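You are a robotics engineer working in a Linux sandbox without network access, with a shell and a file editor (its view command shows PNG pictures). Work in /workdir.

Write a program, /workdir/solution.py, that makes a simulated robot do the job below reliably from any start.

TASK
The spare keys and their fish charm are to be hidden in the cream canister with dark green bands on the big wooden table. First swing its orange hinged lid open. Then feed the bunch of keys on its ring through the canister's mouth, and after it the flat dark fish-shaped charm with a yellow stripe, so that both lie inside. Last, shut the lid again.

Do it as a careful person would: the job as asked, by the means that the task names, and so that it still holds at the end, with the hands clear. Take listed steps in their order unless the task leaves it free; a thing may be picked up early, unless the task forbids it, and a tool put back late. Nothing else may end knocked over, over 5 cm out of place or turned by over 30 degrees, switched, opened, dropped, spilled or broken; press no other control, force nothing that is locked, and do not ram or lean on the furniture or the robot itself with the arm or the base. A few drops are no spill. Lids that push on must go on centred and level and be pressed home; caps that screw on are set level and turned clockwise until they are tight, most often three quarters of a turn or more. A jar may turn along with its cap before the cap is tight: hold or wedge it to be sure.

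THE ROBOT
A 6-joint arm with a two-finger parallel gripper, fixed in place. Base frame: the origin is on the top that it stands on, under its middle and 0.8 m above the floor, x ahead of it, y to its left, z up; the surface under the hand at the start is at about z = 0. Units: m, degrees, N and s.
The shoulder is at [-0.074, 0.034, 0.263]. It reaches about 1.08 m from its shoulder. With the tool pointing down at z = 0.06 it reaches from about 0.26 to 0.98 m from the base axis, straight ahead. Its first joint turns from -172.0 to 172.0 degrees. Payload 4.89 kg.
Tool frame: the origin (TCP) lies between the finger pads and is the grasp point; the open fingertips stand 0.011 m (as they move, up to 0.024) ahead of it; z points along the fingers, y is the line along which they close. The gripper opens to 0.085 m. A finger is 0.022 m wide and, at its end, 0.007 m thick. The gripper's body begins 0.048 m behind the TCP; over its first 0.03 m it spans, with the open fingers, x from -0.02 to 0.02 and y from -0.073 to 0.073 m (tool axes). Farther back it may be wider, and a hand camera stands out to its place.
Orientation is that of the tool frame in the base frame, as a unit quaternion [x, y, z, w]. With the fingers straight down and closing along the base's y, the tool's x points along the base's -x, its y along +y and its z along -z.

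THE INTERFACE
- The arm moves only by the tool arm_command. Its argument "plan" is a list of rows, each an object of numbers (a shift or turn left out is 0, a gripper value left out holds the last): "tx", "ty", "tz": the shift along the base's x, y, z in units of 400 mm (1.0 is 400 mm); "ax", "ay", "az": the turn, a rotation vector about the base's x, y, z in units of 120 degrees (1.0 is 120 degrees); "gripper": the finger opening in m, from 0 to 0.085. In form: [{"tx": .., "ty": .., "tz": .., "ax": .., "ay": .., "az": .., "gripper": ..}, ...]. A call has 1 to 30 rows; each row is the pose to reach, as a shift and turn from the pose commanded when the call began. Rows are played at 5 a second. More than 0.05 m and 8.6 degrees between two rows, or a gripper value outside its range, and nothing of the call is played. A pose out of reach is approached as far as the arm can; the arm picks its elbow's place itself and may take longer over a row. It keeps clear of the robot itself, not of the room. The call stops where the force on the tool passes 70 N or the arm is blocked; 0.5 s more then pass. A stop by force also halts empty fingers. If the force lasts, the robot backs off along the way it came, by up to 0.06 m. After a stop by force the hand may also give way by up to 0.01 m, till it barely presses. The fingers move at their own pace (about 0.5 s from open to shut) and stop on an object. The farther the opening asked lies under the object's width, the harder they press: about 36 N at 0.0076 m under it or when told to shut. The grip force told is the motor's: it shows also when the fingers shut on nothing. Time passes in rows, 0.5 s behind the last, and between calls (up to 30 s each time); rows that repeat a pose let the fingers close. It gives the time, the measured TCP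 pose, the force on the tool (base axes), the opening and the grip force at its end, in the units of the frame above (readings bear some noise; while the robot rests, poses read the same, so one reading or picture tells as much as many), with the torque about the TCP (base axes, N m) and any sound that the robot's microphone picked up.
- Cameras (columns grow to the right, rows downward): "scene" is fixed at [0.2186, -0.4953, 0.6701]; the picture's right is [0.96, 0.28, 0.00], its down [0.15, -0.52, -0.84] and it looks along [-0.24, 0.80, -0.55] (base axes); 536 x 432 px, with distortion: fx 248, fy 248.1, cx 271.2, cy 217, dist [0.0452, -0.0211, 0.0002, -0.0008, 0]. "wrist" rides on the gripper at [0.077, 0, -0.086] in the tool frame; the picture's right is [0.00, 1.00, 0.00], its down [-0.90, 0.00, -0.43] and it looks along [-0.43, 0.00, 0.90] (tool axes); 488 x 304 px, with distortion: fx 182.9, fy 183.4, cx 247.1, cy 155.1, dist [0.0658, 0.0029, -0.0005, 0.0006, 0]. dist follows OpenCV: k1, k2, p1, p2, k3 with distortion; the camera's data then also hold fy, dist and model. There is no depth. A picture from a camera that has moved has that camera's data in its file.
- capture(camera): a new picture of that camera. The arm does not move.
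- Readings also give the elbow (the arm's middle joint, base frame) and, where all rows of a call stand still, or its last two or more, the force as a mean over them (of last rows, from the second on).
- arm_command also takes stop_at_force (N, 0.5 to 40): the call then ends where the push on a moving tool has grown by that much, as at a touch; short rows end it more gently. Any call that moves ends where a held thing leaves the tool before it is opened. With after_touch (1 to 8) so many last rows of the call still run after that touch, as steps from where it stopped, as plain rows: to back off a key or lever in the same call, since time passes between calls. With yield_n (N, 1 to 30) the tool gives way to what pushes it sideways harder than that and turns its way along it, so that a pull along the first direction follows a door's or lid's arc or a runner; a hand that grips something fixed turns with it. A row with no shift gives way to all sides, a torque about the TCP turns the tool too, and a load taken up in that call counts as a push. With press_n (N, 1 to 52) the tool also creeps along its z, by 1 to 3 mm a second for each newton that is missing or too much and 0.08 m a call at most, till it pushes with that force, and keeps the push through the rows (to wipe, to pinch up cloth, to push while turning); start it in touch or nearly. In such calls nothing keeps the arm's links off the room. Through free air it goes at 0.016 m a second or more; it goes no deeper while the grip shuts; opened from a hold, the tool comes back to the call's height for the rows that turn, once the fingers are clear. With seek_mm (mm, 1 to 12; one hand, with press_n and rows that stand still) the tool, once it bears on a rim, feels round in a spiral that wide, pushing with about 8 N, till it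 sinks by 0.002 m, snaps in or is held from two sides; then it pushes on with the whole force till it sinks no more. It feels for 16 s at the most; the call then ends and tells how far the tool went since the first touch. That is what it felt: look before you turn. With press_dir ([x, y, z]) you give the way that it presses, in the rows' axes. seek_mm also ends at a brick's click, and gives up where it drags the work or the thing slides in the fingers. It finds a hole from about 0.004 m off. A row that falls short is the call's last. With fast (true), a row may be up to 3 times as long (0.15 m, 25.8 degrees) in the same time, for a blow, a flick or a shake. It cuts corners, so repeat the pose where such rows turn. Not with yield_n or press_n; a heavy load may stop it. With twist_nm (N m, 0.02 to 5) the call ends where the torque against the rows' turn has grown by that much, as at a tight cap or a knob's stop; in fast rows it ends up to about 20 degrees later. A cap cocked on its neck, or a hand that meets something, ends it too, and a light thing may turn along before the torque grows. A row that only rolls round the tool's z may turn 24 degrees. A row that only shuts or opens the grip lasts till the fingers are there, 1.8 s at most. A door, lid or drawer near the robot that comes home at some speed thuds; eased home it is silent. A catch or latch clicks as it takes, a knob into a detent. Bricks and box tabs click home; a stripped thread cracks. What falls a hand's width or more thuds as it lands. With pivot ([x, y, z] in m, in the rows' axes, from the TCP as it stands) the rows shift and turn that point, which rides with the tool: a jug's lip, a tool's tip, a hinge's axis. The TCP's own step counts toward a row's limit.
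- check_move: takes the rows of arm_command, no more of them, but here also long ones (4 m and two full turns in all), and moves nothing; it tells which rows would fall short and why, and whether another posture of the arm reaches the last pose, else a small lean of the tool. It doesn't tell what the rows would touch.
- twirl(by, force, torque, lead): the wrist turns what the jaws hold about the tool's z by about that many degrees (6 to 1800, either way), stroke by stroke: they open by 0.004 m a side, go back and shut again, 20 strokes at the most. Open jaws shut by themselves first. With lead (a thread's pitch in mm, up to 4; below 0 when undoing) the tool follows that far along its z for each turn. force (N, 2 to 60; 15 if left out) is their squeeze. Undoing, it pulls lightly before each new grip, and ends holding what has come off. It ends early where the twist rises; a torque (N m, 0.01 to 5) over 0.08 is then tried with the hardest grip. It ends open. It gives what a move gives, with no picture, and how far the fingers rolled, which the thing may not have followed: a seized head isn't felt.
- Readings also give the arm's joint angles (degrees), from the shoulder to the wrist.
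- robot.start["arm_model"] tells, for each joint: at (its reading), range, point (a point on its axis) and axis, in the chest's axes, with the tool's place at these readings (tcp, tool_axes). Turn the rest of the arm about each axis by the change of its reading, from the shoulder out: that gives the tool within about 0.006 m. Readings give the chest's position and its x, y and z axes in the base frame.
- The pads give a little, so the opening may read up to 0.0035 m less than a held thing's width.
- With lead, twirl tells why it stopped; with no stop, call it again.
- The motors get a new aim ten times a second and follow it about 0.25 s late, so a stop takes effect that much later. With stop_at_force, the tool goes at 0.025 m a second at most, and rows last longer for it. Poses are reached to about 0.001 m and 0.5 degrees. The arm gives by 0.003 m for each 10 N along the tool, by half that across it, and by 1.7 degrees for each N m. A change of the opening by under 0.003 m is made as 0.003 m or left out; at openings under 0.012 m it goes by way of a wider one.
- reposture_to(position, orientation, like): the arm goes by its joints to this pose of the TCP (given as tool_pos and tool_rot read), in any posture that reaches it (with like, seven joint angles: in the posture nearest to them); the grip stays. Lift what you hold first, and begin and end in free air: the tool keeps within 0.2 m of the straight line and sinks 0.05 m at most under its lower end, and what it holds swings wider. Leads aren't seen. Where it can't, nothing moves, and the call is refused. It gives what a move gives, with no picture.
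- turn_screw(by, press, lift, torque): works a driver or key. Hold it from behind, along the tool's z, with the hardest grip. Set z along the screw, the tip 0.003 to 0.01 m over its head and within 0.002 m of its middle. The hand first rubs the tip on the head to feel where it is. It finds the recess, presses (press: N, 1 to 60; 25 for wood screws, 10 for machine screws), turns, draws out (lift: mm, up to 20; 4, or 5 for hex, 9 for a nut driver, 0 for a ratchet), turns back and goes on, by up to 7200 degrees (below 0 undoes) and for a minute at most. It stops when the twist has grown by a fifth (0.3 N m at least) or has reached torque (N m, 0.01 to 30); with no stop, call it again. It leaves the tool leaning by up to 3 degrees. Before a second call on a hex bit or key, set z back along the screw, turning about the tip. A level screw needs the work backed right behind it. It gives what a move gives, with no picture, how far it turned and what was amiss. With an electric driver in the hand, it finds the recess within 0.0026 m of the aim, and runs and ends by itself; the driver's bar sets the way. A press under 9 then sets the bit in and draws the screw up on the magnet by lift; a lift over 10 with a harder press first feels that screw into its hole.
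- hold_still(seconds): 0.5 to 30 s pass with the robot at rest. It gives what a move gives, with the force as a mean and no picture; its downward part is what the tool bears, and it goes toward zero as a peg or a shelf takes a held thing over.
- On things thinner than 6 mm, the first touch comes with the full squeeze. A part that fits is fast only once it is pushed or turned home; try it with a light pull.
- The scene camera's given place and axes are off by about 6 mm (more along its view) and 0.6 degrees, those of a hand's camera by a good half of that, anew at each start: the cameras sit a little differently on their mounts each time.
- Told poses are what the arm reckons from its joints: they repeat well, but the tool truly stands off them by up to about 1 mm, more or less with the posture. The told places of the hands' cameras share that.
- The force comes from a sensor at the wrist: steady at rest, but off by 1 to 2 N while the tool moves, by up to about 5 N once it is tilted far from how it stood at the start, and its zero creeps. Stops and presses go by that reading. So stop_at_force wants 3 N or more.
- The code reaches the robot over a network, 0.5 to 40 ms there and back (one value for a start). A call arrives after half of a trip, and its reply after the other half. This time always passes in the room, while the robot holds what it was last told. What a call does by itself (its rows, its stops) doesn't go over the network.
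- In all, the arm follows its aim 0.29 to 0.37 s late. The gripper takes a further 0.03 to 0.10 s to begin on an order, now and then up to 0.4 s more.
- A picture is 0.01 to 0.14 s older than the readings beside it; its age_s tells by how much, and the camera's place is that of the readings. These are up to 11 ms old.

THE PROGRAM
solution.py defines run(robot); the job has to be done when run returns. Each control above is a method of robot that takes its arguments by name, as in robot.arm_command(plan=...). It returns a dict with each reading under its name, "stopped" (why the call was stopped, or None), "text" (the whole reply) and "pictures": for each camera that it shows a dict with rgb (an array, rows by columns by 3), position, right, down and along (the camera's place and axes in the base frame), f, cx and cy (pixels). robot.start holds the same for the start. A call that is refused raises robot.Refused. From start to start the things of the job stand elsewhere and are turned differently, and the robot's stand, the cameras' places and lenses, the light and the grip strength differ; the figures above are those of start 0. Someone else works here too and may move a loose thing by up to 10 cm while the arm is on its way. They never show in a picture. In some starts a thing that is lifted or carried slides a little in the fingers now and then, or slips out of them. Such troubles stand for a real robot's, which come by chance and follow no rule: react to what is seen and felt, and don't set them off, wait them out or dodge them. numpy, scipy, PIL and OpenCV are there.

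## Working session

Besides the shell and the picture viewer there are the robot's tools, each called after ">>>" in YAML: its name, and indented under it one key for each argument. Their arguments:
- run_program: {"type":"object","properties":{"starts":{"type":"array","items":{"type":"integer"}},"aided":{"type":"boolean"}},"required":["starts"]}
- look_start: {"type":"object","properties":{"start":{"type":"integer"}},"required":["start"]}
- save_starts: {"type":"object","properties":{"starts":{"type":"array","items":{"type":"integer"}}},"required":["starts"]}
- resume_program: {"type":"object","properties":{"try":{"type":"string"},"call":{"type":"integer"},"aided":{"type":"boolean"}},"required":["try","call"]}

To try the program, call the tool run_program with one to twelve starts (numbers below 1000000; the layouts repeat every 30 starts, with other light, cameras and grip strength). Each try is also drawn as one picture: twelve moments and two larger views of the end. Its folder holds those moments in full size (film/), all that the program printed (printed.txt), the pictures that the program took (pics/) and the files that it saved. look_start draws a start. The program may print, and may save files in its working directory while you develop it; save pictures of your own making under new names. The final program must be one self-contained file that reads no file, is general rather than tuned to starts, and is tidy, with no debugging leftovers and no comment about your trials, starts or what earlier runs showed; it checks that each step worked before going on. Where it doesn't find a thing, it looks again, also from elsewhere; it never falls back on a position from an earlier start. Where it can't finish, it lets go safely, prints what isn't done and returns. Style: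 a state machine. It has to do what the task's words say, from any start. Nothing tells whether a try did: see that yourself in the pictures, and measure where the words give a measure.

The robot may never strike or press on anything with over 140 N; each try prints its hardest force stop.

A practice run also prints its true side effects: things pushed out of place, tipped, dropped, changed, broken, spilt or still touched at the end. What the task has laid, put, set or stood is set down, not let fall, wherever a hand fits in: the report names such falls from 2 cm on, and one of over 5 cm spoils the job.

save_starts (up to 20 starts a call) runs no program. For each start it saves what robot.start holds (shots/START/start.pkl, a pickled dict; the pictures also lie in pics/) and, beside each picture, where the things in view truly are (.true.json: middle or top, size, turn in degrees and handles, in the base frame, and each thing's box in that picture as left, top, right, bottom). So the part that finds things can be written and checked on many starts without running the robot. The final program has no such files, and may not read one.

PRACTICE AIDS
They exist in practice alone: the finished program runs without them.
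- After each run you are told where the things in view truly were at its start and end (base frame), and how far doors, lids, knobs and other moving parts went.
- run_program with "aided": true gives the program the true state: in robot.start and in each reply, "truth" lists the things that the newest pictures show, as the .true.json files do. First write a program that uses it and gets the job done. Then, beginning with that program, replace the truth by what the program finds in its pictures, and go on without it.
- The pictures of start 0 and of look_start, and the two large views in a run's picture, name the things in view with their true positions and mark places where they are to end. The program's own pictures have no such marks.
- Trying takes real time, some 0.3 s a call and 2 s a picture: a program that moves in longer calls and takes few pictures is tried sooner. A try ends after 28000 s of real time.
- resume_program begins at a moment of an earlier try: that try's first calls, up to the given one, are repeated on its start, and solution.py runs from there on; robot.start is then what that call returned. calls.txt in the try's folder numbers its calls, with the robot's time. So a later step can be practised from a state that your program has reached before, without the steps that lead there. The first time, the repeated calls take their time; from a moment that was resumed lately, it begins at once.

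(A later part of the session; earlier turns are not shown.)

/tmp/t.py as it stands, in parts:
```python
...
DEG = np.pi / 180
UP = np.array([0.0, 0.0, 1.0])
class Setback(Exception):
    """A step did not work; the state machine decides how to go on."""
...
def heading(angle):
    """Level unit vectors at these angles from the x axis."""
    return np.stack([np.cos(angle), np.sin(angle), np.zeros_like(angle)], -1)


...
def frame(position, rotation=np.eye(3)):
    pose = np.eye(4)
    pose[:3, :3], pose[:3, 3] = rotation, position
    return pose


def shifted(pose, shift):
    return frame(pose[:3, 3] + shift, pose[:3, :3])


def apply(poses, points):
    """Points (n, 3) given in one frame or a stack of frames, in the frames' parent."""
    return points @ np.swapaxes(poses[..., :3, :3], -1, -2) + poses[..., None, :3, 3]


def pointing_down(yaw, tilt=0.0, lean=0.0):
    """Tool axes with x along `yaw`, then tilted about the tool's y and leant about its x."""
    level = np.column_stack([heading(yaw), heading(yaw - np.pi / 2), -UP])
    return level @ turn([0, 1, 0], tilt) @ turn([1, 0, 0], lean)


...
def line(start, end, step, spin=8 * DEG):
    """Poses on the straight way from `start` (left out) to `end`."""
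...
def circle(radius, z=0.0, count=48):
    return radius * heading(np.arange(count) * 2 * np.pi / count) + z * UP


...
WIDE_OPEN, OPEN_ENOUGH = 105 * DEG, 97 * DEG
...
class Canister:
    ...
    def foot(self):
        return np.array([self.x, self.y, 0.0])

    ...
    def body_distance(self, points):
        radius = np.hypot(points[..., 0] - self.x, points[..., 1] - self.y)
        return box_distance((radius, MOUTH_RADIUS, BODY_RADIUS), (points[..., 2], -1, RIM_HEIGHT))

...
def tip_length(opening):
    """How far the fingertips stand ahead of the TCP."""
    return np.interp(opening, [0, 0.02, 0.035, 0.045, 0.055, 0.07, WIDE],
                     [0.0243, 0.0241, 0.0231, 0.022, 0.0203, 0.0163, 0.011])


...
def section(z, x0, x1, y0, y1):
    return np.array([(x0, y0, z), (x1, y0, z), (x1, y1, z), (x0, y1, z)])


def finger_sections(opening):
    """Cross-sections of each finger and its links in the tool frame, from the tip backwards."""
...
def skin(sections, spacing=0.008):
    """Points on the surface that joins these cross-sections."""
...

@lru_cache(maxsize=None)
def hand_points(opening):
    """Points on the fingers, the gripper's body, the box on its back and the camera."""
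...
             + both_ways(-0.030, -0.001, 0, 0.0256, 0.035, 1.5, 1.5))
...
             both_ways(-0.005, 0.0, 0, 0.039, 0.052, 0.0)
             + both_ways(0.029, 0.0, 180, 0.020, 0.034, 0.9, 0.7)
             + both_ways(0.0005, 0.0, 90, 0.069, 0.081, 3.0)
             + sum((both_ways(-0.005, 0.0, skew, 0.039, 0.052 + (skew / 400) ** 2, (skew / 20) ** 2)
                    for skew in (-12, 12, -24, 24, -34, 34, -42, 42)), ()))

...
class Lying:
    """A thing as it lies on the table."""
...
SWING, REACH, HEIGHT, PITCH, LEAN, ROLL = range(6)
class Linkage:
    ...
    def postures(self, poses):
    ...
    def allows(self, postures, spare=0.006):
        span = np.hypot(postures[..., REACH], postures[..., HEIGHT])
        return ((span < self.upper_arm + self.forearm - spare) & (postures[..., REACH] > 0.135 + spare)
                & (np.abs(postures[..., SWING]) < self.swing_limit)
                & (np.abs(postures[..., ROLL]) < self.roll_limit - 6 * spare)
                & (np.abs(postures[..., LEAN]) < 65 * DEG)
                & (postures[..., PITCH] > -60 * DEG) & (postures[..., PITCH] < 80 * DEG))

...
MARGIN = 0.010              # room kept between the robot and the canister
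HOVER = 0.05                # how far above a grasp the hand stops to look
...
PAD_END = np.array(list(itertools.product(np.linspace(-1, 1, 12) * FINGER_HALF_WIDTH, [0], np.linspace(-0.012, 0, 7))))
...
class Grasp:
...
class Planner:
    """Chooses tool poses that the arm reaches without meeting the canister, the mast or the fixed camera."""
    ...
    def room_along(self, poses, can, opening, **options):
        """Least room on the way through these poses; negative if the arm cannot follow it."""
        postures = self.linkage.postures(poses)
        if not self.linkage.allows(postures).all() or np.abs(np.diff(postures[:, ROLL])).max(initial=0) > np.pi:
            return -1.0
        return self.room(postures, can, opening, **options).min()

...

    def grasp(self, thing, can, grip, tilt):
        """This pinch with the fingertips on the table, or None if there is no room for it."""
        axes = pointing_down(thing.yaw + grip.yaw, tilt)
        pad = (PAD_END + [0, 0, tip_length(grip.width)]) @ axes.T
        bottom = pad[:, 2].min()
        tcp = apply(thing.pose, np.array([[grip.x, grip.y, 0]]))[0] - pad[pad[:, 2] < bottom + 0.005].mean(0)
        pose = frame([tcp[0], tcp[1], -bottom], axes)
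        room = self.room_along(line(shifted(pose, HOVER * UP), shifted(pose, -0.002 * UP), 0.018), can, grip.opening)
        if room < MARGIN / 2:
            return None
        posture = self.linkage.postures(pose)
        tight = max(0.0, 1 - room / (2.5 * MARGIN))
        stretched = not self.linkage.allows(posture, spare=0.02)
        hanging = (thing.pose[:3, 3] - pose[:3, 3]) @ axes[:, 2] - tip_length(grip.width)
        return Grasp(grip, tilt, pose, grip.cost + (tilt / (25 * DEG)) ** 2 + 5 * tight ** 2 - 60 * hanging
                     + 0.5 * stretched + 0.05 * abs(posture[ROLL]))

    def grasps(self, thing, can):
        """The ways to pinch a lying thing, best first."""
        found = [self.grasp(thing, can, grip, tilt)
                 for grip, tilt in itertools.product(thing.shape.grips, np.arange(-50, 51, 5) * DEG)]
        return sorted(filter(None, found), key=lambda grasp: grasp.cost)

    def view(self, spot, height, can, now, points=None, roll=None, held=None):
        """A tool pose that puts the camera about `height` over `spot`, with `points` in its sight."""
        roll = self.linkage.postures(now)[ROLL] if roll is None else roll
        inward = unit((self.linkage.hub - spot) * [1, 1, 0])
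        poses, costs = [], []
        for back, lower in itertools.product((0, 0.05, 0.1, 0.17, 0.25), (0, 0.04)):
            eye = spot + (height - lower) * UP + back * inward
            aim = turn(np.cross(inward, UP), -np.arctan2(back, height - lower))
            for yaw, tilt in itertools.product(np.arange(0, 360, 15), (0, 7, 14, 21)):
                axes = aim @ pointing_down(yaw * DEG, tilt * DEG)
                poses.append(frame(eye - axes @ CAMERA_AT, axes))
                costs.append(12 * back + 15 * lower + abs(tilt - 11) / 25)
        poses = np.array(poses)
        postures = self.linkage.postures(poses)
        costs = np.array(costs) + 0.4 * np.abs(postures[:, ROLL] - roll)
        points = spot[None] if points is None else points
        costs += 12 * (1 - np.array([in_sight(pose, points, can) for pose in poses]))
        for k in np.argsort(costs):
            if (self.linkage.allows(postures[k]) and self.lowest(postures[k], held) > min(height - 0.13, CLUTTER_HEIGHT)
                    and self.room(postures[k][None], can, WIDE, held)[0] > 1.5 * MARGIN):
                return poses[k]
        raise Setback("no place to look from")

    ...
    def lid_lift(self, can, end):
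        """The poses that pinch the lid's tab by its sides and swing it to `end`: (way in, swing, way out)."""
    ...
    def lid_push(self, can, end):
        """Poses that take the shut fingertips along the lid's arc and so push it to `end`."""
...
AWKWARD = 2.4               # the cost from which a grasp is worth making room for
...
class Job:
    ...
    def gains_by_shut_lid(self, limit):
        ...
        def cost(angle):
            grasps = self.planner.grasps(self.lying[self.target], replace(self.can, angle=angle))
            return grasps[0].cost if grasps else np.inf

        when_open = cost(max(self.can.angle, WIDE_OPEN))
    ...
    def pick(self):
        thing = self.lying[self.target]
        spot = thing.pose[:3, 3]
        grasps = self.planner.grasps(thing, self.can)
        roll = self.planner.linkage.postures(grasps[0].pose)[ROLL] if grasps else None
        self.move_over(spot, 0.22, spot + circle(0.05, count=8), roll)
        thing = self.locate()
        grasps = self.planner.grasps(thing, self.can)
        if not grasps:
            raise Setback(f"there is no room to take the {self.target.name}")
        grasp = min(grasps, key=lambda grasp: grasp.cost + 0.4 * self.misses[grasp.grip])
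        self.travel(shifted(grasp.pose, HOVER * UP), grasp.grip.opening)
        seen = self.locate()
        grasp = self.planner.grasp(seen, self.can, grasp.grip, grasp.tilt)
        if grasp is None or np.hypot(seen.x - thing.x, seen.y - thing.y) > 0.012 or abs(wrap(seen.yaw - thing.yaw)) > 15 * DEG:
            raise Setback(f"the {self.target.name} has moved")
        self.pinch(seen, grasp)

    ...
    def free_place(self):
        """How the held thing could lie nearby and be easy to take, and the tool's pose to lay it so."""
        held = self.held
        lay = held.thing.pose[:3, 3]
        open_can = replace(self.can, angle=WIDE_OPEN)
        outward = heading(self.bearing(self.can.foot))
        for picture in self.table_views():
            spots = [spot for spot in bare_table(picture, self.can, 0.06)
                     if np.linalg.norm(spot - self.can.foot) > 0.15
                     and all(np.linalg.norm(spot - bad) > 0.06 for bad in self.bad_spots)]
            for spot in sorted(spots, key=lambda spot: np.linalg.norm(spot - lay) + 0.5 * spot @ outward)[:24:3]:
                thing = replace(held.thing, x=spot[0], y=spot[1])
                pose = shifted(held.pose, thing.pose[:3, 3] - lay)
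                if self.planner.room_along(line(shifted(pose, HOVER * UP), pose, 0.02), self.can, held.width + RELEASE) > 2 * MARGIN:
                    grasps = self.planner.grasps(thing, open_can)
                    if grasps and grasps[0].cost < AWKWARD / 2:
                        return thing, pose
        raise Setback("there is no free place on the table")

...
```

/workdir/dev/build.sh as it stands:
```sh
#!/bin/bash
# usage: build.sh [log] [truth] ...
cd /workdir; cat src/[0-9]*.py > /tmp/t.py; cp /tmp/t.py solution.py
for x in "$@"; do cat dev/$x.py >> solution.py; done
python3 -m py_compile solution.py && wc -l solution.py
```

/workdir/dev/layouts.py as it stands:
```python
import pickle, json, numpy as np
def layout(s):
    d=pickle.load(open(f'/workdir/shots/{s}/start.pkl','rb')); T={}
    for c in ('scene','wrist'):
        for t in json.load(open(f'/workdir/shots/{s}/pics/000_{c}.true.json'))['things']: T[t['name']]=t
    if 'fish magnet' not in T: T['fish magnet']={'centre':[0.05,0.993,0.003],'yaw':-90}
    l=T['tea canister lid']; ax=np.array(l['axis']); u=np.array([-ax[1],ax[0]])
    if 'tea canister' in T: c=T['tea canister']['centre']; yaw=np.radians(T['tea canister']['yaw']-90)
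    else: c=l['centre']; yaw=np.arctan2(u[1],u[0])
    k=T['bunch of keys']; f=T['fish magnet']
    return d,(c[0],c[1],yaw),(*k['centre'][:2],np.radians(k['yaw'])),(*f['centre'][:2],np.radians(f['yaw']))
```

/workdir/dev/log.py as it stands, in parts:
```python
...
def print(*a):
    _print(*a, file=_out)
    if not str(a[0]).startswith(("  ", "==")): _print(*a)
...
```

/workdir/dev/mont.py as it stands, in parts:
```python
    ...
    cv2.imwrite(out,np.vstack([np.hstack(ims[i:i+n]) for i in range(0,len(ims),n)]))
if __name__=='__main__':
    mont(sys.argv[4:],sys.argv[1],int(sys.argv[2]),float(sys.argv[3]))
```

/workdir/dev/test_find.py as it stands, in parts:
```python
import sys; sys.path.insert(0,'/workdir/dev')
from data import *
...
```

```bash
cd /workdir && python3 - <<'E'
s=open('/workdir/src/30_plan.py').read()
a=s.index('    def grasp(self'); b=s.index('    def view(self')
s=s[:a]+'''    def grasp(self, thing, can, grip, tilt, least_room=MARGIN / 2):
        """This pinch with the fingertips on the table, or None if there is no room for it."""
        axes = pointing_down(thing.yaw + grip.yaw, tilt)
        pad = (PAD_END + [0, 0, tip_length(grip.width)]) @ axes.T
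        bottom = pad[:, 2].min()
        tcp = apply(thing.pose, np.array([[grip.x, grip.y, 0]]))[0] - pad[pad[:, 2] < bottom + 0.005].mean(0)
        pose = frame([tcp[0], tcp[1], -bottom], axes)
        if apply(pose, HAND_BODY)[:, 2].min() < MARGIN:
            return None
        room = self.room_along(line(shifted(pose, HOVER * UP), shifted(pose, -0.001 * UP), 0.018), can, grip.opening)
        if room < least_room:
            return None
        posture = self.linkage.postures(pose)
        tight = max(0.0, 1 - room / (2.5 * MARGIN))
        stretched = not self.linkage.allows(posture, spare=0.02)
        hanging = (thing.pose[:3, 3] - pose[:3, 3]) @ axes[:, 2] - tip_length(grip.width)
        return Grasp(grip, tilt, pose, grip.cost + (tilt / (25 * DEG)) ** 2 + 8 * tight ** 2 - 60 * hanging
                     + 0.5 * stretched + 0.05 * abs(posture[ROLL]))

    def best_grasp(self, thing, can, misses):
        """The easiest way to pinch a lying thing, or None; grips that have missed count for less."""
        choices = [(grip.cost + 0.4 * misses[grip] + (tilt / 25) ** 2, grip, tilt)
                   for grip, tilt in itertools.product(thing.shape.grips, range(-60, 61, 3))]
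        best, least = None, np.inf
        for bound, grip, tilt in sorted(choices, key=lambda choice: choice[0]):
            if bound - 0.6 > least:
                break
            grasp = self.grasp(thing, can, grip, tilt * DEG)
            if grasp and grasp.cost + 0.4 * misses[grip] < least:
                best, least = grasp, grasp.cost + 0.4 * misses[grip]
        return best

'''+s[b:]
open('/workdir/src/30_plan.py','w').write(s)
s=open('/workdir/src/10_models.py').read()
a=s.index('@lru_cache(maxsize=None)\ndef hand_points')
s=s[:a]+'''HAND_BODY = np.concatenate(     # the gripper's body, the box on its back and the camera
    [circle(0.039, z, 20) for z in np.arange(-0.080, -0.19, -0.012)]
    + [skin([section(z, -0.057, -0.038, -0.020, 0.020) for z in (-0.082, -0.130)], 0.012),
       skin([section(z, 0.040, 0.102, -0.017, 0.017) for z in (-0.080, -0.128)], 0.012)])


@lru_cache(maxsize=None)
def hand_points(opening):
    return np.concatenate([skin(finger) for finger in finger_sections(opening)] + [HAND_BODY])


'''
open('/workdir/src/10_models.py','w').write(s)
s=open('/workdir/src/15_things.py').read()
s=s.replace("for skew in (-12, 12, -24, 24, -34, 34, -42, 42))","for skew in np.outer((-1, 1), (8, 12, 18, 24, 32, 40, 44, 48)).flat)")
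open('/workdir/src/15_things.py','w').write(s)
s=open('/workdir/src/70_job.py').read()
s=s.replace('''            grasps = self.planner.grasps(self.lying[self.target], replace(self.can, angle=angle))
            return grasps[0].cost if grasps else np.inf
''','''            grasp = self.planner.best_grasp(self.lying[self.target], replace(self.can, angle=angle), self.misses)
            return grasp.cost if grasp else np.inf
''')
s=s.replace('''        grasps = self.planner.grasps(thing, self.can)
        roll = self.planner.linkage.postures(grasps[0].pose)[ROLL] if grasps else None
''','''        grasp = self.planner.best_grasp(thing, self.can, self.misses)
        roll = self.planner.linkage.postures(grasp.pose)[ROLL] if grasp else None
''')
s=s.replace('''        grasps = self.planner.grasps(thing, self.can)
        if not grasps:
            raise Setback(f"there is no room to take the {self.target.name}")
        grasp = min(grasps, key=lambda grasp: grasp.cost + 0.4 * self.misses[grasp.grip])
''','''        grasp = self.planner.best_grasp(thing, self.can, self.misses)
        if grasp is None:
            raise Setback(f"there is no room to take the {self.target.name}")
''')
s=s.replace("self.planner.grasp(seen, self.can, grasp.grip, grasp.tilt)","self.planner.grasp(seen, self.can, grasp.grip, grasp.tilt, MARGIN / 4)")
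s=s.replace('''                    grasps = self.planner.grasps(thing, open_can)
                    if grasps and grasps[0].cost < AWKWARD / 2:
''','''                    grasp = self.planner.best_grasp(thing, open_can, self.misses)
                    if grasp and grasp.cost < AWKWARD / 2:
''')
open('/workdir/src/70_job.py','w').write(s)
E
dev/build.sh; cat > dev/sim_moved.py <<'E'
import sys,time; sys.path[:0]=['/workdir/dev','/tmp']
from t import *
from layouts import layout
import pickle
def best(P,th,can):
    g=P.best_grasp(th,can,Counter())
    return '%5.1f (%2.0f,%4.0f,t%3.0f)'%(g.cost,g.grip.x*1000,g.grip.yaw/DEG,g.tilt/DEG) if g else '      none          '
def moved(s,c,k,f,n,rng):
    out=[]; F=Lying(FISH,*f); K=Lying(KEYS,*k)
    while len(out)<n:
        d=heading(rng.uniform(0,7))*rng.uniform(0.05,0.09); can=Canister(c[0]+d[0],c[1]+d[1],c[2]+rng.uniform(-7,7)*DEG)
        if (can.foot-F.pose[:3,3])@F.pose[:3,1]>0.075: continue
        if min(can.body_distance(apply(T.pose,T.shape.outline)).min() for T in(F,K))<0.008 or min(np.linalg.norm(T.pose[:2,3]-can.foot[:2]) for T in (F,K))<0.06: continue
        out.append(can)
    return out
if __name__=='__main__':
    rng=np.random.default_rng(0); hard=[]
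    for s in range(30):
        d,c,k,f=layout(s); P=Planner(d); o=Canister(*c,WIDE_OPEN); sh=Canister(*c)
        K,F=Lying(KEYS,*k),Lying(FISH,*f); cnt=Counter()
        for can in moved(s,c,k,f,10,rng):
            for T in (K,F):
                g=P.best_grasp(T,replace(can,angle=WIDE_OPEN),Counter())
                if g is None:
                    g=P.best_grasp(T,can,Counter()); cnt[T.shape.name+(' reshut' if g else ' NONE')]+=1
                    if g is None: hard.append((s,T.shape.name,(can.x,can.y,can.yaw)))
            for name,fn in(('lift',lambda:P.lid_lift(can,60*DEG)),('push',lambda:P.lid_push(replace(can,angle=60*DEG),WIDE_OPEN)),('shut',lambda:P.lid_push(replace(can,angle=WIDE_OPEN),6*DEG))):
                try: fn()
                except Setback: cnt['NO '+name]+=1
        print('%2d'%s,'open',best(P,F,o),'shut',best(P,F,sh),dict(cnt),flush=True)
    pickle.dump(hard,open('/workdir/dev/hard.pkl','wb'))
E
time python3 dev/sim_moved.py
```

```text
1503 solution.py
 0 open   0.2 (-5,   0,t  6) shut   0.2 (-5,   0,t  6) {}
 1 open   0.2 (-5,   0,t  6) shut   0.2 (-5,   0,t  6) {}
 2 open  10.7 ( 0,  90,t 42) shut   0.5 (-5, 188,t  3) {'fish NONE': 1, 'fish reshut': 1}
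 3 open   7.5 ( 0, 270,t 24) shut   0.7 (-5, 192,t  0) {'fish NONE': 1}
 4 open  11.5 (-5, 140,t 60) shut   0.3 (-5,  -8,t  0) {'fish reshut': 1}
 5 open  15.0 (-5, 228,t 60) shut   0.4 (-5,   0,t-12) {'fish reshut': 4}
 6 open   0.2 (-5,   0,t  6) shut   0.2 (-5,   0,t  6) {}
 7 open   0.2 (-5,   0,t -3) shut   0.2 (-5,   0,t -3) {}
 8 open   1.5 (-5,  12,t-21) shut   0.4 (-5,   0,t-12) {}
 9 open   0.2 (-5,   0,t  6) shut   0.2 (-5,   0,t  6) {}
10 open   2.7 (29, 360,t-30) shut   2.2 (29, 180,t 30) {}
11 open   0.2 (-5,   0,t  6) shut   0.2 (-5,   0,t  6) {}
12 open   0.2 (-5,   0,t  9) shut   0.2 (-5,   0,t  6) {}
13 open   0.2 (-5,   0,t  6) shut   0.2 (-5,   0,t  6) {}
14 open   0.2 (-5,   0,t -3) shut   0.2 (-5,   0,t -3) {}
15 open   0.2 (-5,   0,t  6) shut   0.2 (-5,   0,t  6) {}
16 open  13.9 (-5, 140,t 54) shut   6.5 (-5,  -8,t-21) {'fish NONE': 5}
17 open   3.7 ( 0, 270,t 18) shut   0.4 (-5,  -8,t  0) {}
18 open   1.7 (-5, 188,t  3) shut   0.5 (-5, 188,t  3) {'fish reshut': 2}
19 open   0.2 (-5,   0,t  6) shut   0.2 (-5,   0,t  6) {}
20 open   0.2 (-5,   0,t  9) shut   0.2 (-5,   0,t  6) {}
21 open   1.3 (-5,  12,t 12) shut   0.3 (-5,   0,t 12) {}
22 open   0.2 (-5,   0,t  6) shut   0.2 (-5,   0,t  6) {}
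23 open   0.2 (-5,   0,t  6) shut   0.2 (-5,   0,t  6) {}
24 open   3.7 ( 0,  90,t-18) shut   0.5 (-5, 188,t  3) {'fish NONE': 1}
25 open   0.2 (-5,   0,t  6) shut   0.2 (-5,   0,t  6) {}
26 open   0.6 (-5, 192,t -6) shut   0.6 (-5, 192,t -6) {}
27 open  13.8 (-5, 140,t 57) shut   5.8 (-5, -12,t-21) {'fish reshut': 1, 'fish NONE': 7}
28 open   2.5 (-5,  -8,t 27) shut   0.8 (-5, 192,t-12) {}
29 open   0.2 (-5,   0,t  6) shut   0.2 (-5,   0,t  6) {}
real	8m21.196s
user	7m24.484s
sys	0m56.266s
```

```bash
cd /workdir; ls; wc -l src/*; cat dev/build.sh; cat src/00_head.py src/10_models.py src/15_things.py
```

```text
__pycache__
dev
pics
runs
shots
solution.py
src
start0
survey.py
   91 src/00_head.py
  103 src/10_models.py
   86 src/15_things.py
   86 src/20_kin.py
  261 src/30_plan.py
   73 src/40_picture.py
  168 src/45_cansight.py
  131 src/50_sight.py
   60 src/60_arm.py
  444 src/70_job.py
 1503 total
#!/bin/bash
# usage: build.sh [log] [truth] ...
cd /workdir; cat src/[0-9]*.py > /tmp/t.py; cp /tmp/t.py solution.py
for x in "$@"; do cat dev/$x.py >> solution.py; done
python3 -m py_compile solution.py && wc -l solution.py
"""Hide the keys and their fish charm in the tea canister.

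A state machine (class Job) finds the canister, swings its lid open, feeds the keys and then the
fish through the mouth and shuts the lid. Things are found by laying models of their shapes over
the pictures; every motion is checked against a model of the arm and the canister before it is made.
Lengths are in metres and angles in radians, in the robot's base frame, unless said otherwise.
"""
import itertools
from collections import Counter
from contextlib import contextmanager, suppress
from dataclasses import dataclass, replace
from enum import Enum, auto
from functools import lru_cache

import cv2
import numpy as np
from scipy.spatial.transform import Rotation

DEG = np.pi / 180
UP = np.array([0.0, 0.0, 1.0])


class Setback(Exception):
    """A step did not work; the state machine decides how to go on."""


# ------------------------------------------------------------------------------------ geometry

def unit(v):
    return v / np.linalg.norm(v, axis=-1, keepdims=True)


def heading(angle):
    """Level unit vectors at these angles from the x axis."""
    return np.stack([np.cos(angle), np.sin(angle), np.zeros_like(angle)], -1)


def turn(axis, angle):
    return Rotation.from_rotvec(unit(np.asarray(axis, float)) * angle).as_matrix()


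def wrap(angle):
    return (angle + np.pi) % (2 * np.pi) - np.pi


def frame(position, rotation=np.eye(3)):
    pose = np.eye(4)
    pose[:3, :3], pose[:3, 3] = rotation, position
    return pose


def shifted(pose, shift):
    return frame(pose[:3, 3] + shift, pose[:3, :3])


def apply(poses, points):
    """Points (n, 3) given in one frame or a stack of frames, in the frames' parent."""
    return points @ np.swapaxes(poses[..., :3, :3], -1, -2) + poses[..., None, :3, 3]


def pointing_down(yaw, tilt=0.0, lean=0.0):
    """Tool axes with x along `yaw`, then tilted about the tool's y and leant about its x."""
    level = np.column_stack([heading(yaw), heading(yaw - np.pi / 2), -UP])
    return level @ turn([0, 1, 0], tilt) @ turn([1, 0, 0], lean)


def slant(poses):
    """The angle between the tool's z and straight down."""
    return np.arccos(np.clip(-poses[..., 2, 2], -1, 1))


def line(start, end, step, spin=8 * DEG):
    """Poses on the straight way from `start` (left out) to `end`."""
    shift = end[:3, 3] - start[:3, 3]
    twist = Rotation.from_matrix(end[:3, :3] @ start[:3, :3].T).as_rotvec()
    count = int(max(1, np.ceil(np.linalg.norm(shift) / step), np.ceil(np.linalg.norm(twist) / spin)))
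    return np.array([frame(start[:3, 3] + part * shift,
                           Rotation.from_rotvec(part * twist).as_matrix() @ start[:3, :3])
                     for part in np.arange(1, count + 1) / count])


def circle(radius, z=0.0, count=48):
    return radius * heading(np.arange(count) * 2 * np.pi / count) + z * UP


def box_distance(*spans):
    """Signed distance to a box, given (coordinate, low, high) for each of its axes."""
    out = [np.maximum(low - value, value - high) for value, low, high in spans]
    return np.sqrt(sum(np.maximum(o, 0) ** 2 for o in out)) + np.minimum(np.maximum.reduce(out), 0)


# -------------------------------------------------------------------------------- the canister

BODY_RADIUS, MOUTH_RADIUS, RIM_HEIGHT, FLOOR_HEIGHT = 0.050, 0.047, 0.130, 0.004
HINGE_BACK, HINGE_HEIGHT = 0.054, 0.131
LID_RADIUS, LID_THICKNESS = 0.0515, 0.006
LID_TOP = HINGE_HEIGHT + LID_THICKNESS
TAB_END, TAB_WIDTH = 0.118, 0.020           # the tab's end is measured from the hinge
WIDE_OPEN, OPEN_ENOUGH = 105 * DEG, 97 * DEG


@dataclass(frozen=True)
class Canister:
    x: float
    y: float
    yaw: float = 0.0        # from the middle towards the shut lid's tab
    angle: float = 0.0      # how far the lid is open

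    @property
    def foot(self):
        return np.array([self.x, self.y, 0.0])

    def lid_frame(self, angle=None):
        """At the hinge, with x along the lid to its tab and z out of the lid's top."""
        angle = self.angle if angle is None else angle
        return frame(self.foot - HINGE_BACK * heading(self.yaw) + HINGE_HEIGHT * UP,
                     turn(UP, self.yaw) @ turn([0, -1, 0], angle))

    def body_distance(self, points):
        radius = np.hypot(points[..., 0] - self.x, points[..., 1] - self.y)
        return box_distance((radius, MOUTH_RADIUS, BODY_RADIUS), (points[..., 2], -1, RIM_HEIGHT))

    def lid_distance(self, points, angle=None):
        angle = self.angle if angle is None else angle
        shut = self.lid_frame(0.0)
        ahead, across, high = np.moveaxis((points - shut[:3, 3]) @ shut[:3, :3], -1, 0)
        along = ahead * np.cos(angle) + high * np.sin(angle)
        above = (high * np.cos(angle) - ahead * np.sin(angle), 0, LID_THICKNESS)
        disc = box_distance((np.hypot(along - HINGE_BACK, across), -1, LID_RADIUS), above)
        tab = box_distance((along, HINGE_BACK, TAB_END), (across, -TAB_WIDTH / 2, TAB_WIDTH / 2), above)
        return np.minimum(disc, tab)

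    def distance(self, points):
        return np.minimum(self.body_distance(points), self.lid_distance(points))


# ------------------------------------------------------------------------------------ the hand

WIDE, FINGER_HALF_WIDTH, FINGER_END = 0.085, 0.011, 0.007
CAMERA_AT = np.array([0.077, 0.0, -0.086])


def tip_length(opening):
    """How far the fingertips stand ahead of the TCP."""
    return np.interp(opening, [0, 0.02, 0.035, 0.045, 0.055, 0.07, WIDE],
                     [0.0243, 0.0241, 0.0231, 0.022, 0.0203, 0.0163, 0.011])


def tip_corners(opening):
    outer = opening / 2 + FINGER_END
    return np.array([(x, y, tip_length(opening))
                     for x in (-FINGER_HALF_WIDTH, FINGER_HALF_WIDTH) for y in (-outer, outer)])


def section(z, x0, x1, y0, y1):
    return np.array([(x0, y0, z), (x1, y0, z), (x1, y1, z), (x0, y1, z)])


def finger_sections(opening):
    """Cross-sections of each finger and its links in the tool frame, from the tip backwards."""
    tip, gap = tip_length(opening), opening / 2
    knuckle = min(0.066 + gap / 5, 0.074)
    finger = np.array([section(tip, -0.011, 0.011, gap, gap + FINGER_END),
                       section(tip - 0.010, -0.011, 0.011, gap, gap + 0.012),
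                       section(tip - 0.038, -0.012, 0.012, gap, gap + 0.016),
                       section(tip - 0.043, -0.014, 0.014, gap - 0.002, min(gap + 0.034, knuckle)),
                       section(tip - 0.060, -0.020, 0.020, gap - 0.008, min(gap + 0.046, knuckle)),
                       section(-0.062, -0.020, 0.020, 0.0, knuckle),
                       section(-0.100, -0.020, 0.020, 0.0, knuckle - 0.006)])
    return [finger, finger * [1, -1, 1]]


def skin(sections, spacing=0.008):
    """Points on the surface that joins these cross-sections."""
    points = []
    for near, far in zip(sections[:-1], sections[1:]):
        for part in np.linspace(0, 1, 2 + int(np.abs(far - near).max() / spacing)):
            ring = near + part * (far - near)
            for a, b in zip(ring, np.roll(ring, -1, 0)):
                points.append(np.linspace(a, b, 1 + int(np.linalg.norm(b - a) / spacing), endpoint=False))
    return np.concatenate(points)


HAND_BODY = np.concatenate(     # the gripper's body, the box on its back and the camera
    [circle(0.039, z, 20) for z in np.arange(-0.080, -0.19, -0.012)]
    + [skin([section(z, -0.057, -0.038, -0.020, 0.020) for z in (-0.082, -0.130)], 0.012),
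       skin([section(z, 0.040, 0.102, -0.017, 0.017) for z in (-0.080, -0.128)], 0.012)])


@lru_cache(maxsize=None)
def hand_points(opening):
    return np.concatenate([skin(finger) for finger in finger_sections(opening)] + [HAND_BODY])


# ------------------------------------------------------------------------ the keys and the fish

WOOD, STEEL, BRASS, BLACK = (200, 150, 92), (180, 172, 150), (225, 195, 130), (70, 68, 60)
BLUE, YELLOW, WHITE = (105, 120, 175), (195, 180, 45), (240, 240, 225)
BLUE_TINT, YELLOW_TINT = 2, 3


@dataclass(frozen=True)
class Grip:
    """A place to pinch a thing, in its own frame; `yaw` is the direction of the tool's x."""
    x: float
    y: float
    yaw: float
    width: float
    opening: float
    cost: float


@dataclass(frozen=True, eq=False)
class Shape:
    """A flat thing. Each of its two faces is a list of (colour, corners in mm), from the bottom up."""
    name: str
    height: float
    faces: tuple
    mark: int               # the tint that tells it from other things
    grips: tuple

    @property
    def outline(self):
        corners = np.concatenate([part for _, part in self.faces[0]]).astype(np.float32)
        hull = cv2.convexHull(corners)[:, 0] / 1000
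        return np.column_stack([hull, np.zeros(len(hull))])


def both_ways(x, y, yaw, width, opening, cost, blind_cost=0.0):
    return (Grip(x, y, yaw * DEG, width, opening, cost),
            Grip(x, y, (yaw + 180) * DEG, width, opening, cost + blind_cost))


def disc(x, y, radius):
    return circle(radius, count=16)[:, :2] + (x, y)


def symmetric(half):
    return np.array(half + [(x, -y) for x, y in half[::-1]], float)


def fan_of_keys(*heads):
    """Three keys on a ring, with heads of these colours."""
    parts = [(STEEL, disc(-21, -1, 13)), (WOOD, disc(-21, -1, 12))]
    for angle, head, blade in zip((-32, 0, 32), heads, (STEEL, BRASS, STEEL)):
        swung = turn(UP, angle * DEG)[:2, :2].T
        parts.append((blade, symmetric([(27, 4.2), (54, 4), (56, 1.5)]) @ swung + (-21, 0)))
        parts.append((head, symmetric([(5, 8), (8, 11), (25, 11), (28, 6)]) @ swung + (-21, 0)))
    return parts


KEYS = Shape("keys", 0.007, (fan_of_keys(BLUE, STEEL, BLACK), fan_of_keys(BLACK, STEEL, BLUE)), BLUE_TINT,
             both_ways(0.032, 0.0, 180, 0.0088, 0.017, 0.0, 1.5)
             + both_ways(0.0205, 0.026, 212, 0.0088, 0.018, 0.6, 1.5)
             + both_ways(-0.030, -0.001, 0, 0.0256, 0.035, 1.5, 1.5))

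FISH_BODY = (BLACK, symmetric([(-35, 3), (-28, 13), (-16, 18), (-3, 19.5), (9, 17), (18, 9.5), (35, 11)]))
FISH_FACE = [FISH_BODY, (YELLOW, symmetric([(-14, 16), (-2, 16)])), (WHITE, disc(-26.5, 4.5, 3.7))]
FISH = Shape("fish", 0.006, (FISH_FACE, [FISH_BODY]), YELLOW_TINT,
             both_ways(-0.005, 0.0, 0, 0.039, 0.052, 0.0)
             + both_ways(0.029, 0.0, 180, 0.020, 0.034, 0.9, 0.7)
             + both_ways(0.0005, 0.0, 90, 0.069, 0.081, 3.0)
             + sum((both_ways(-0.005, 0.0, skew, 0.039, 0.052 + (skew / 400) ** 2, (skew / 20) ** 2)
                    for skew in np.outer((-1, 1), (8, 12, 18, 24, 32, 40, 44, 48)).flat), ()))


@dataclass(frozen=True)
class Lying:
    """A thing as it lies on the table."""
    shape: Shape
    x: float
    y: float
    yaw: float
    face: int = 0

    @property
    def pose(self):
        return frame([self.x, self.y, self.shape.height / 2], turn(UP, self.yaw))
```

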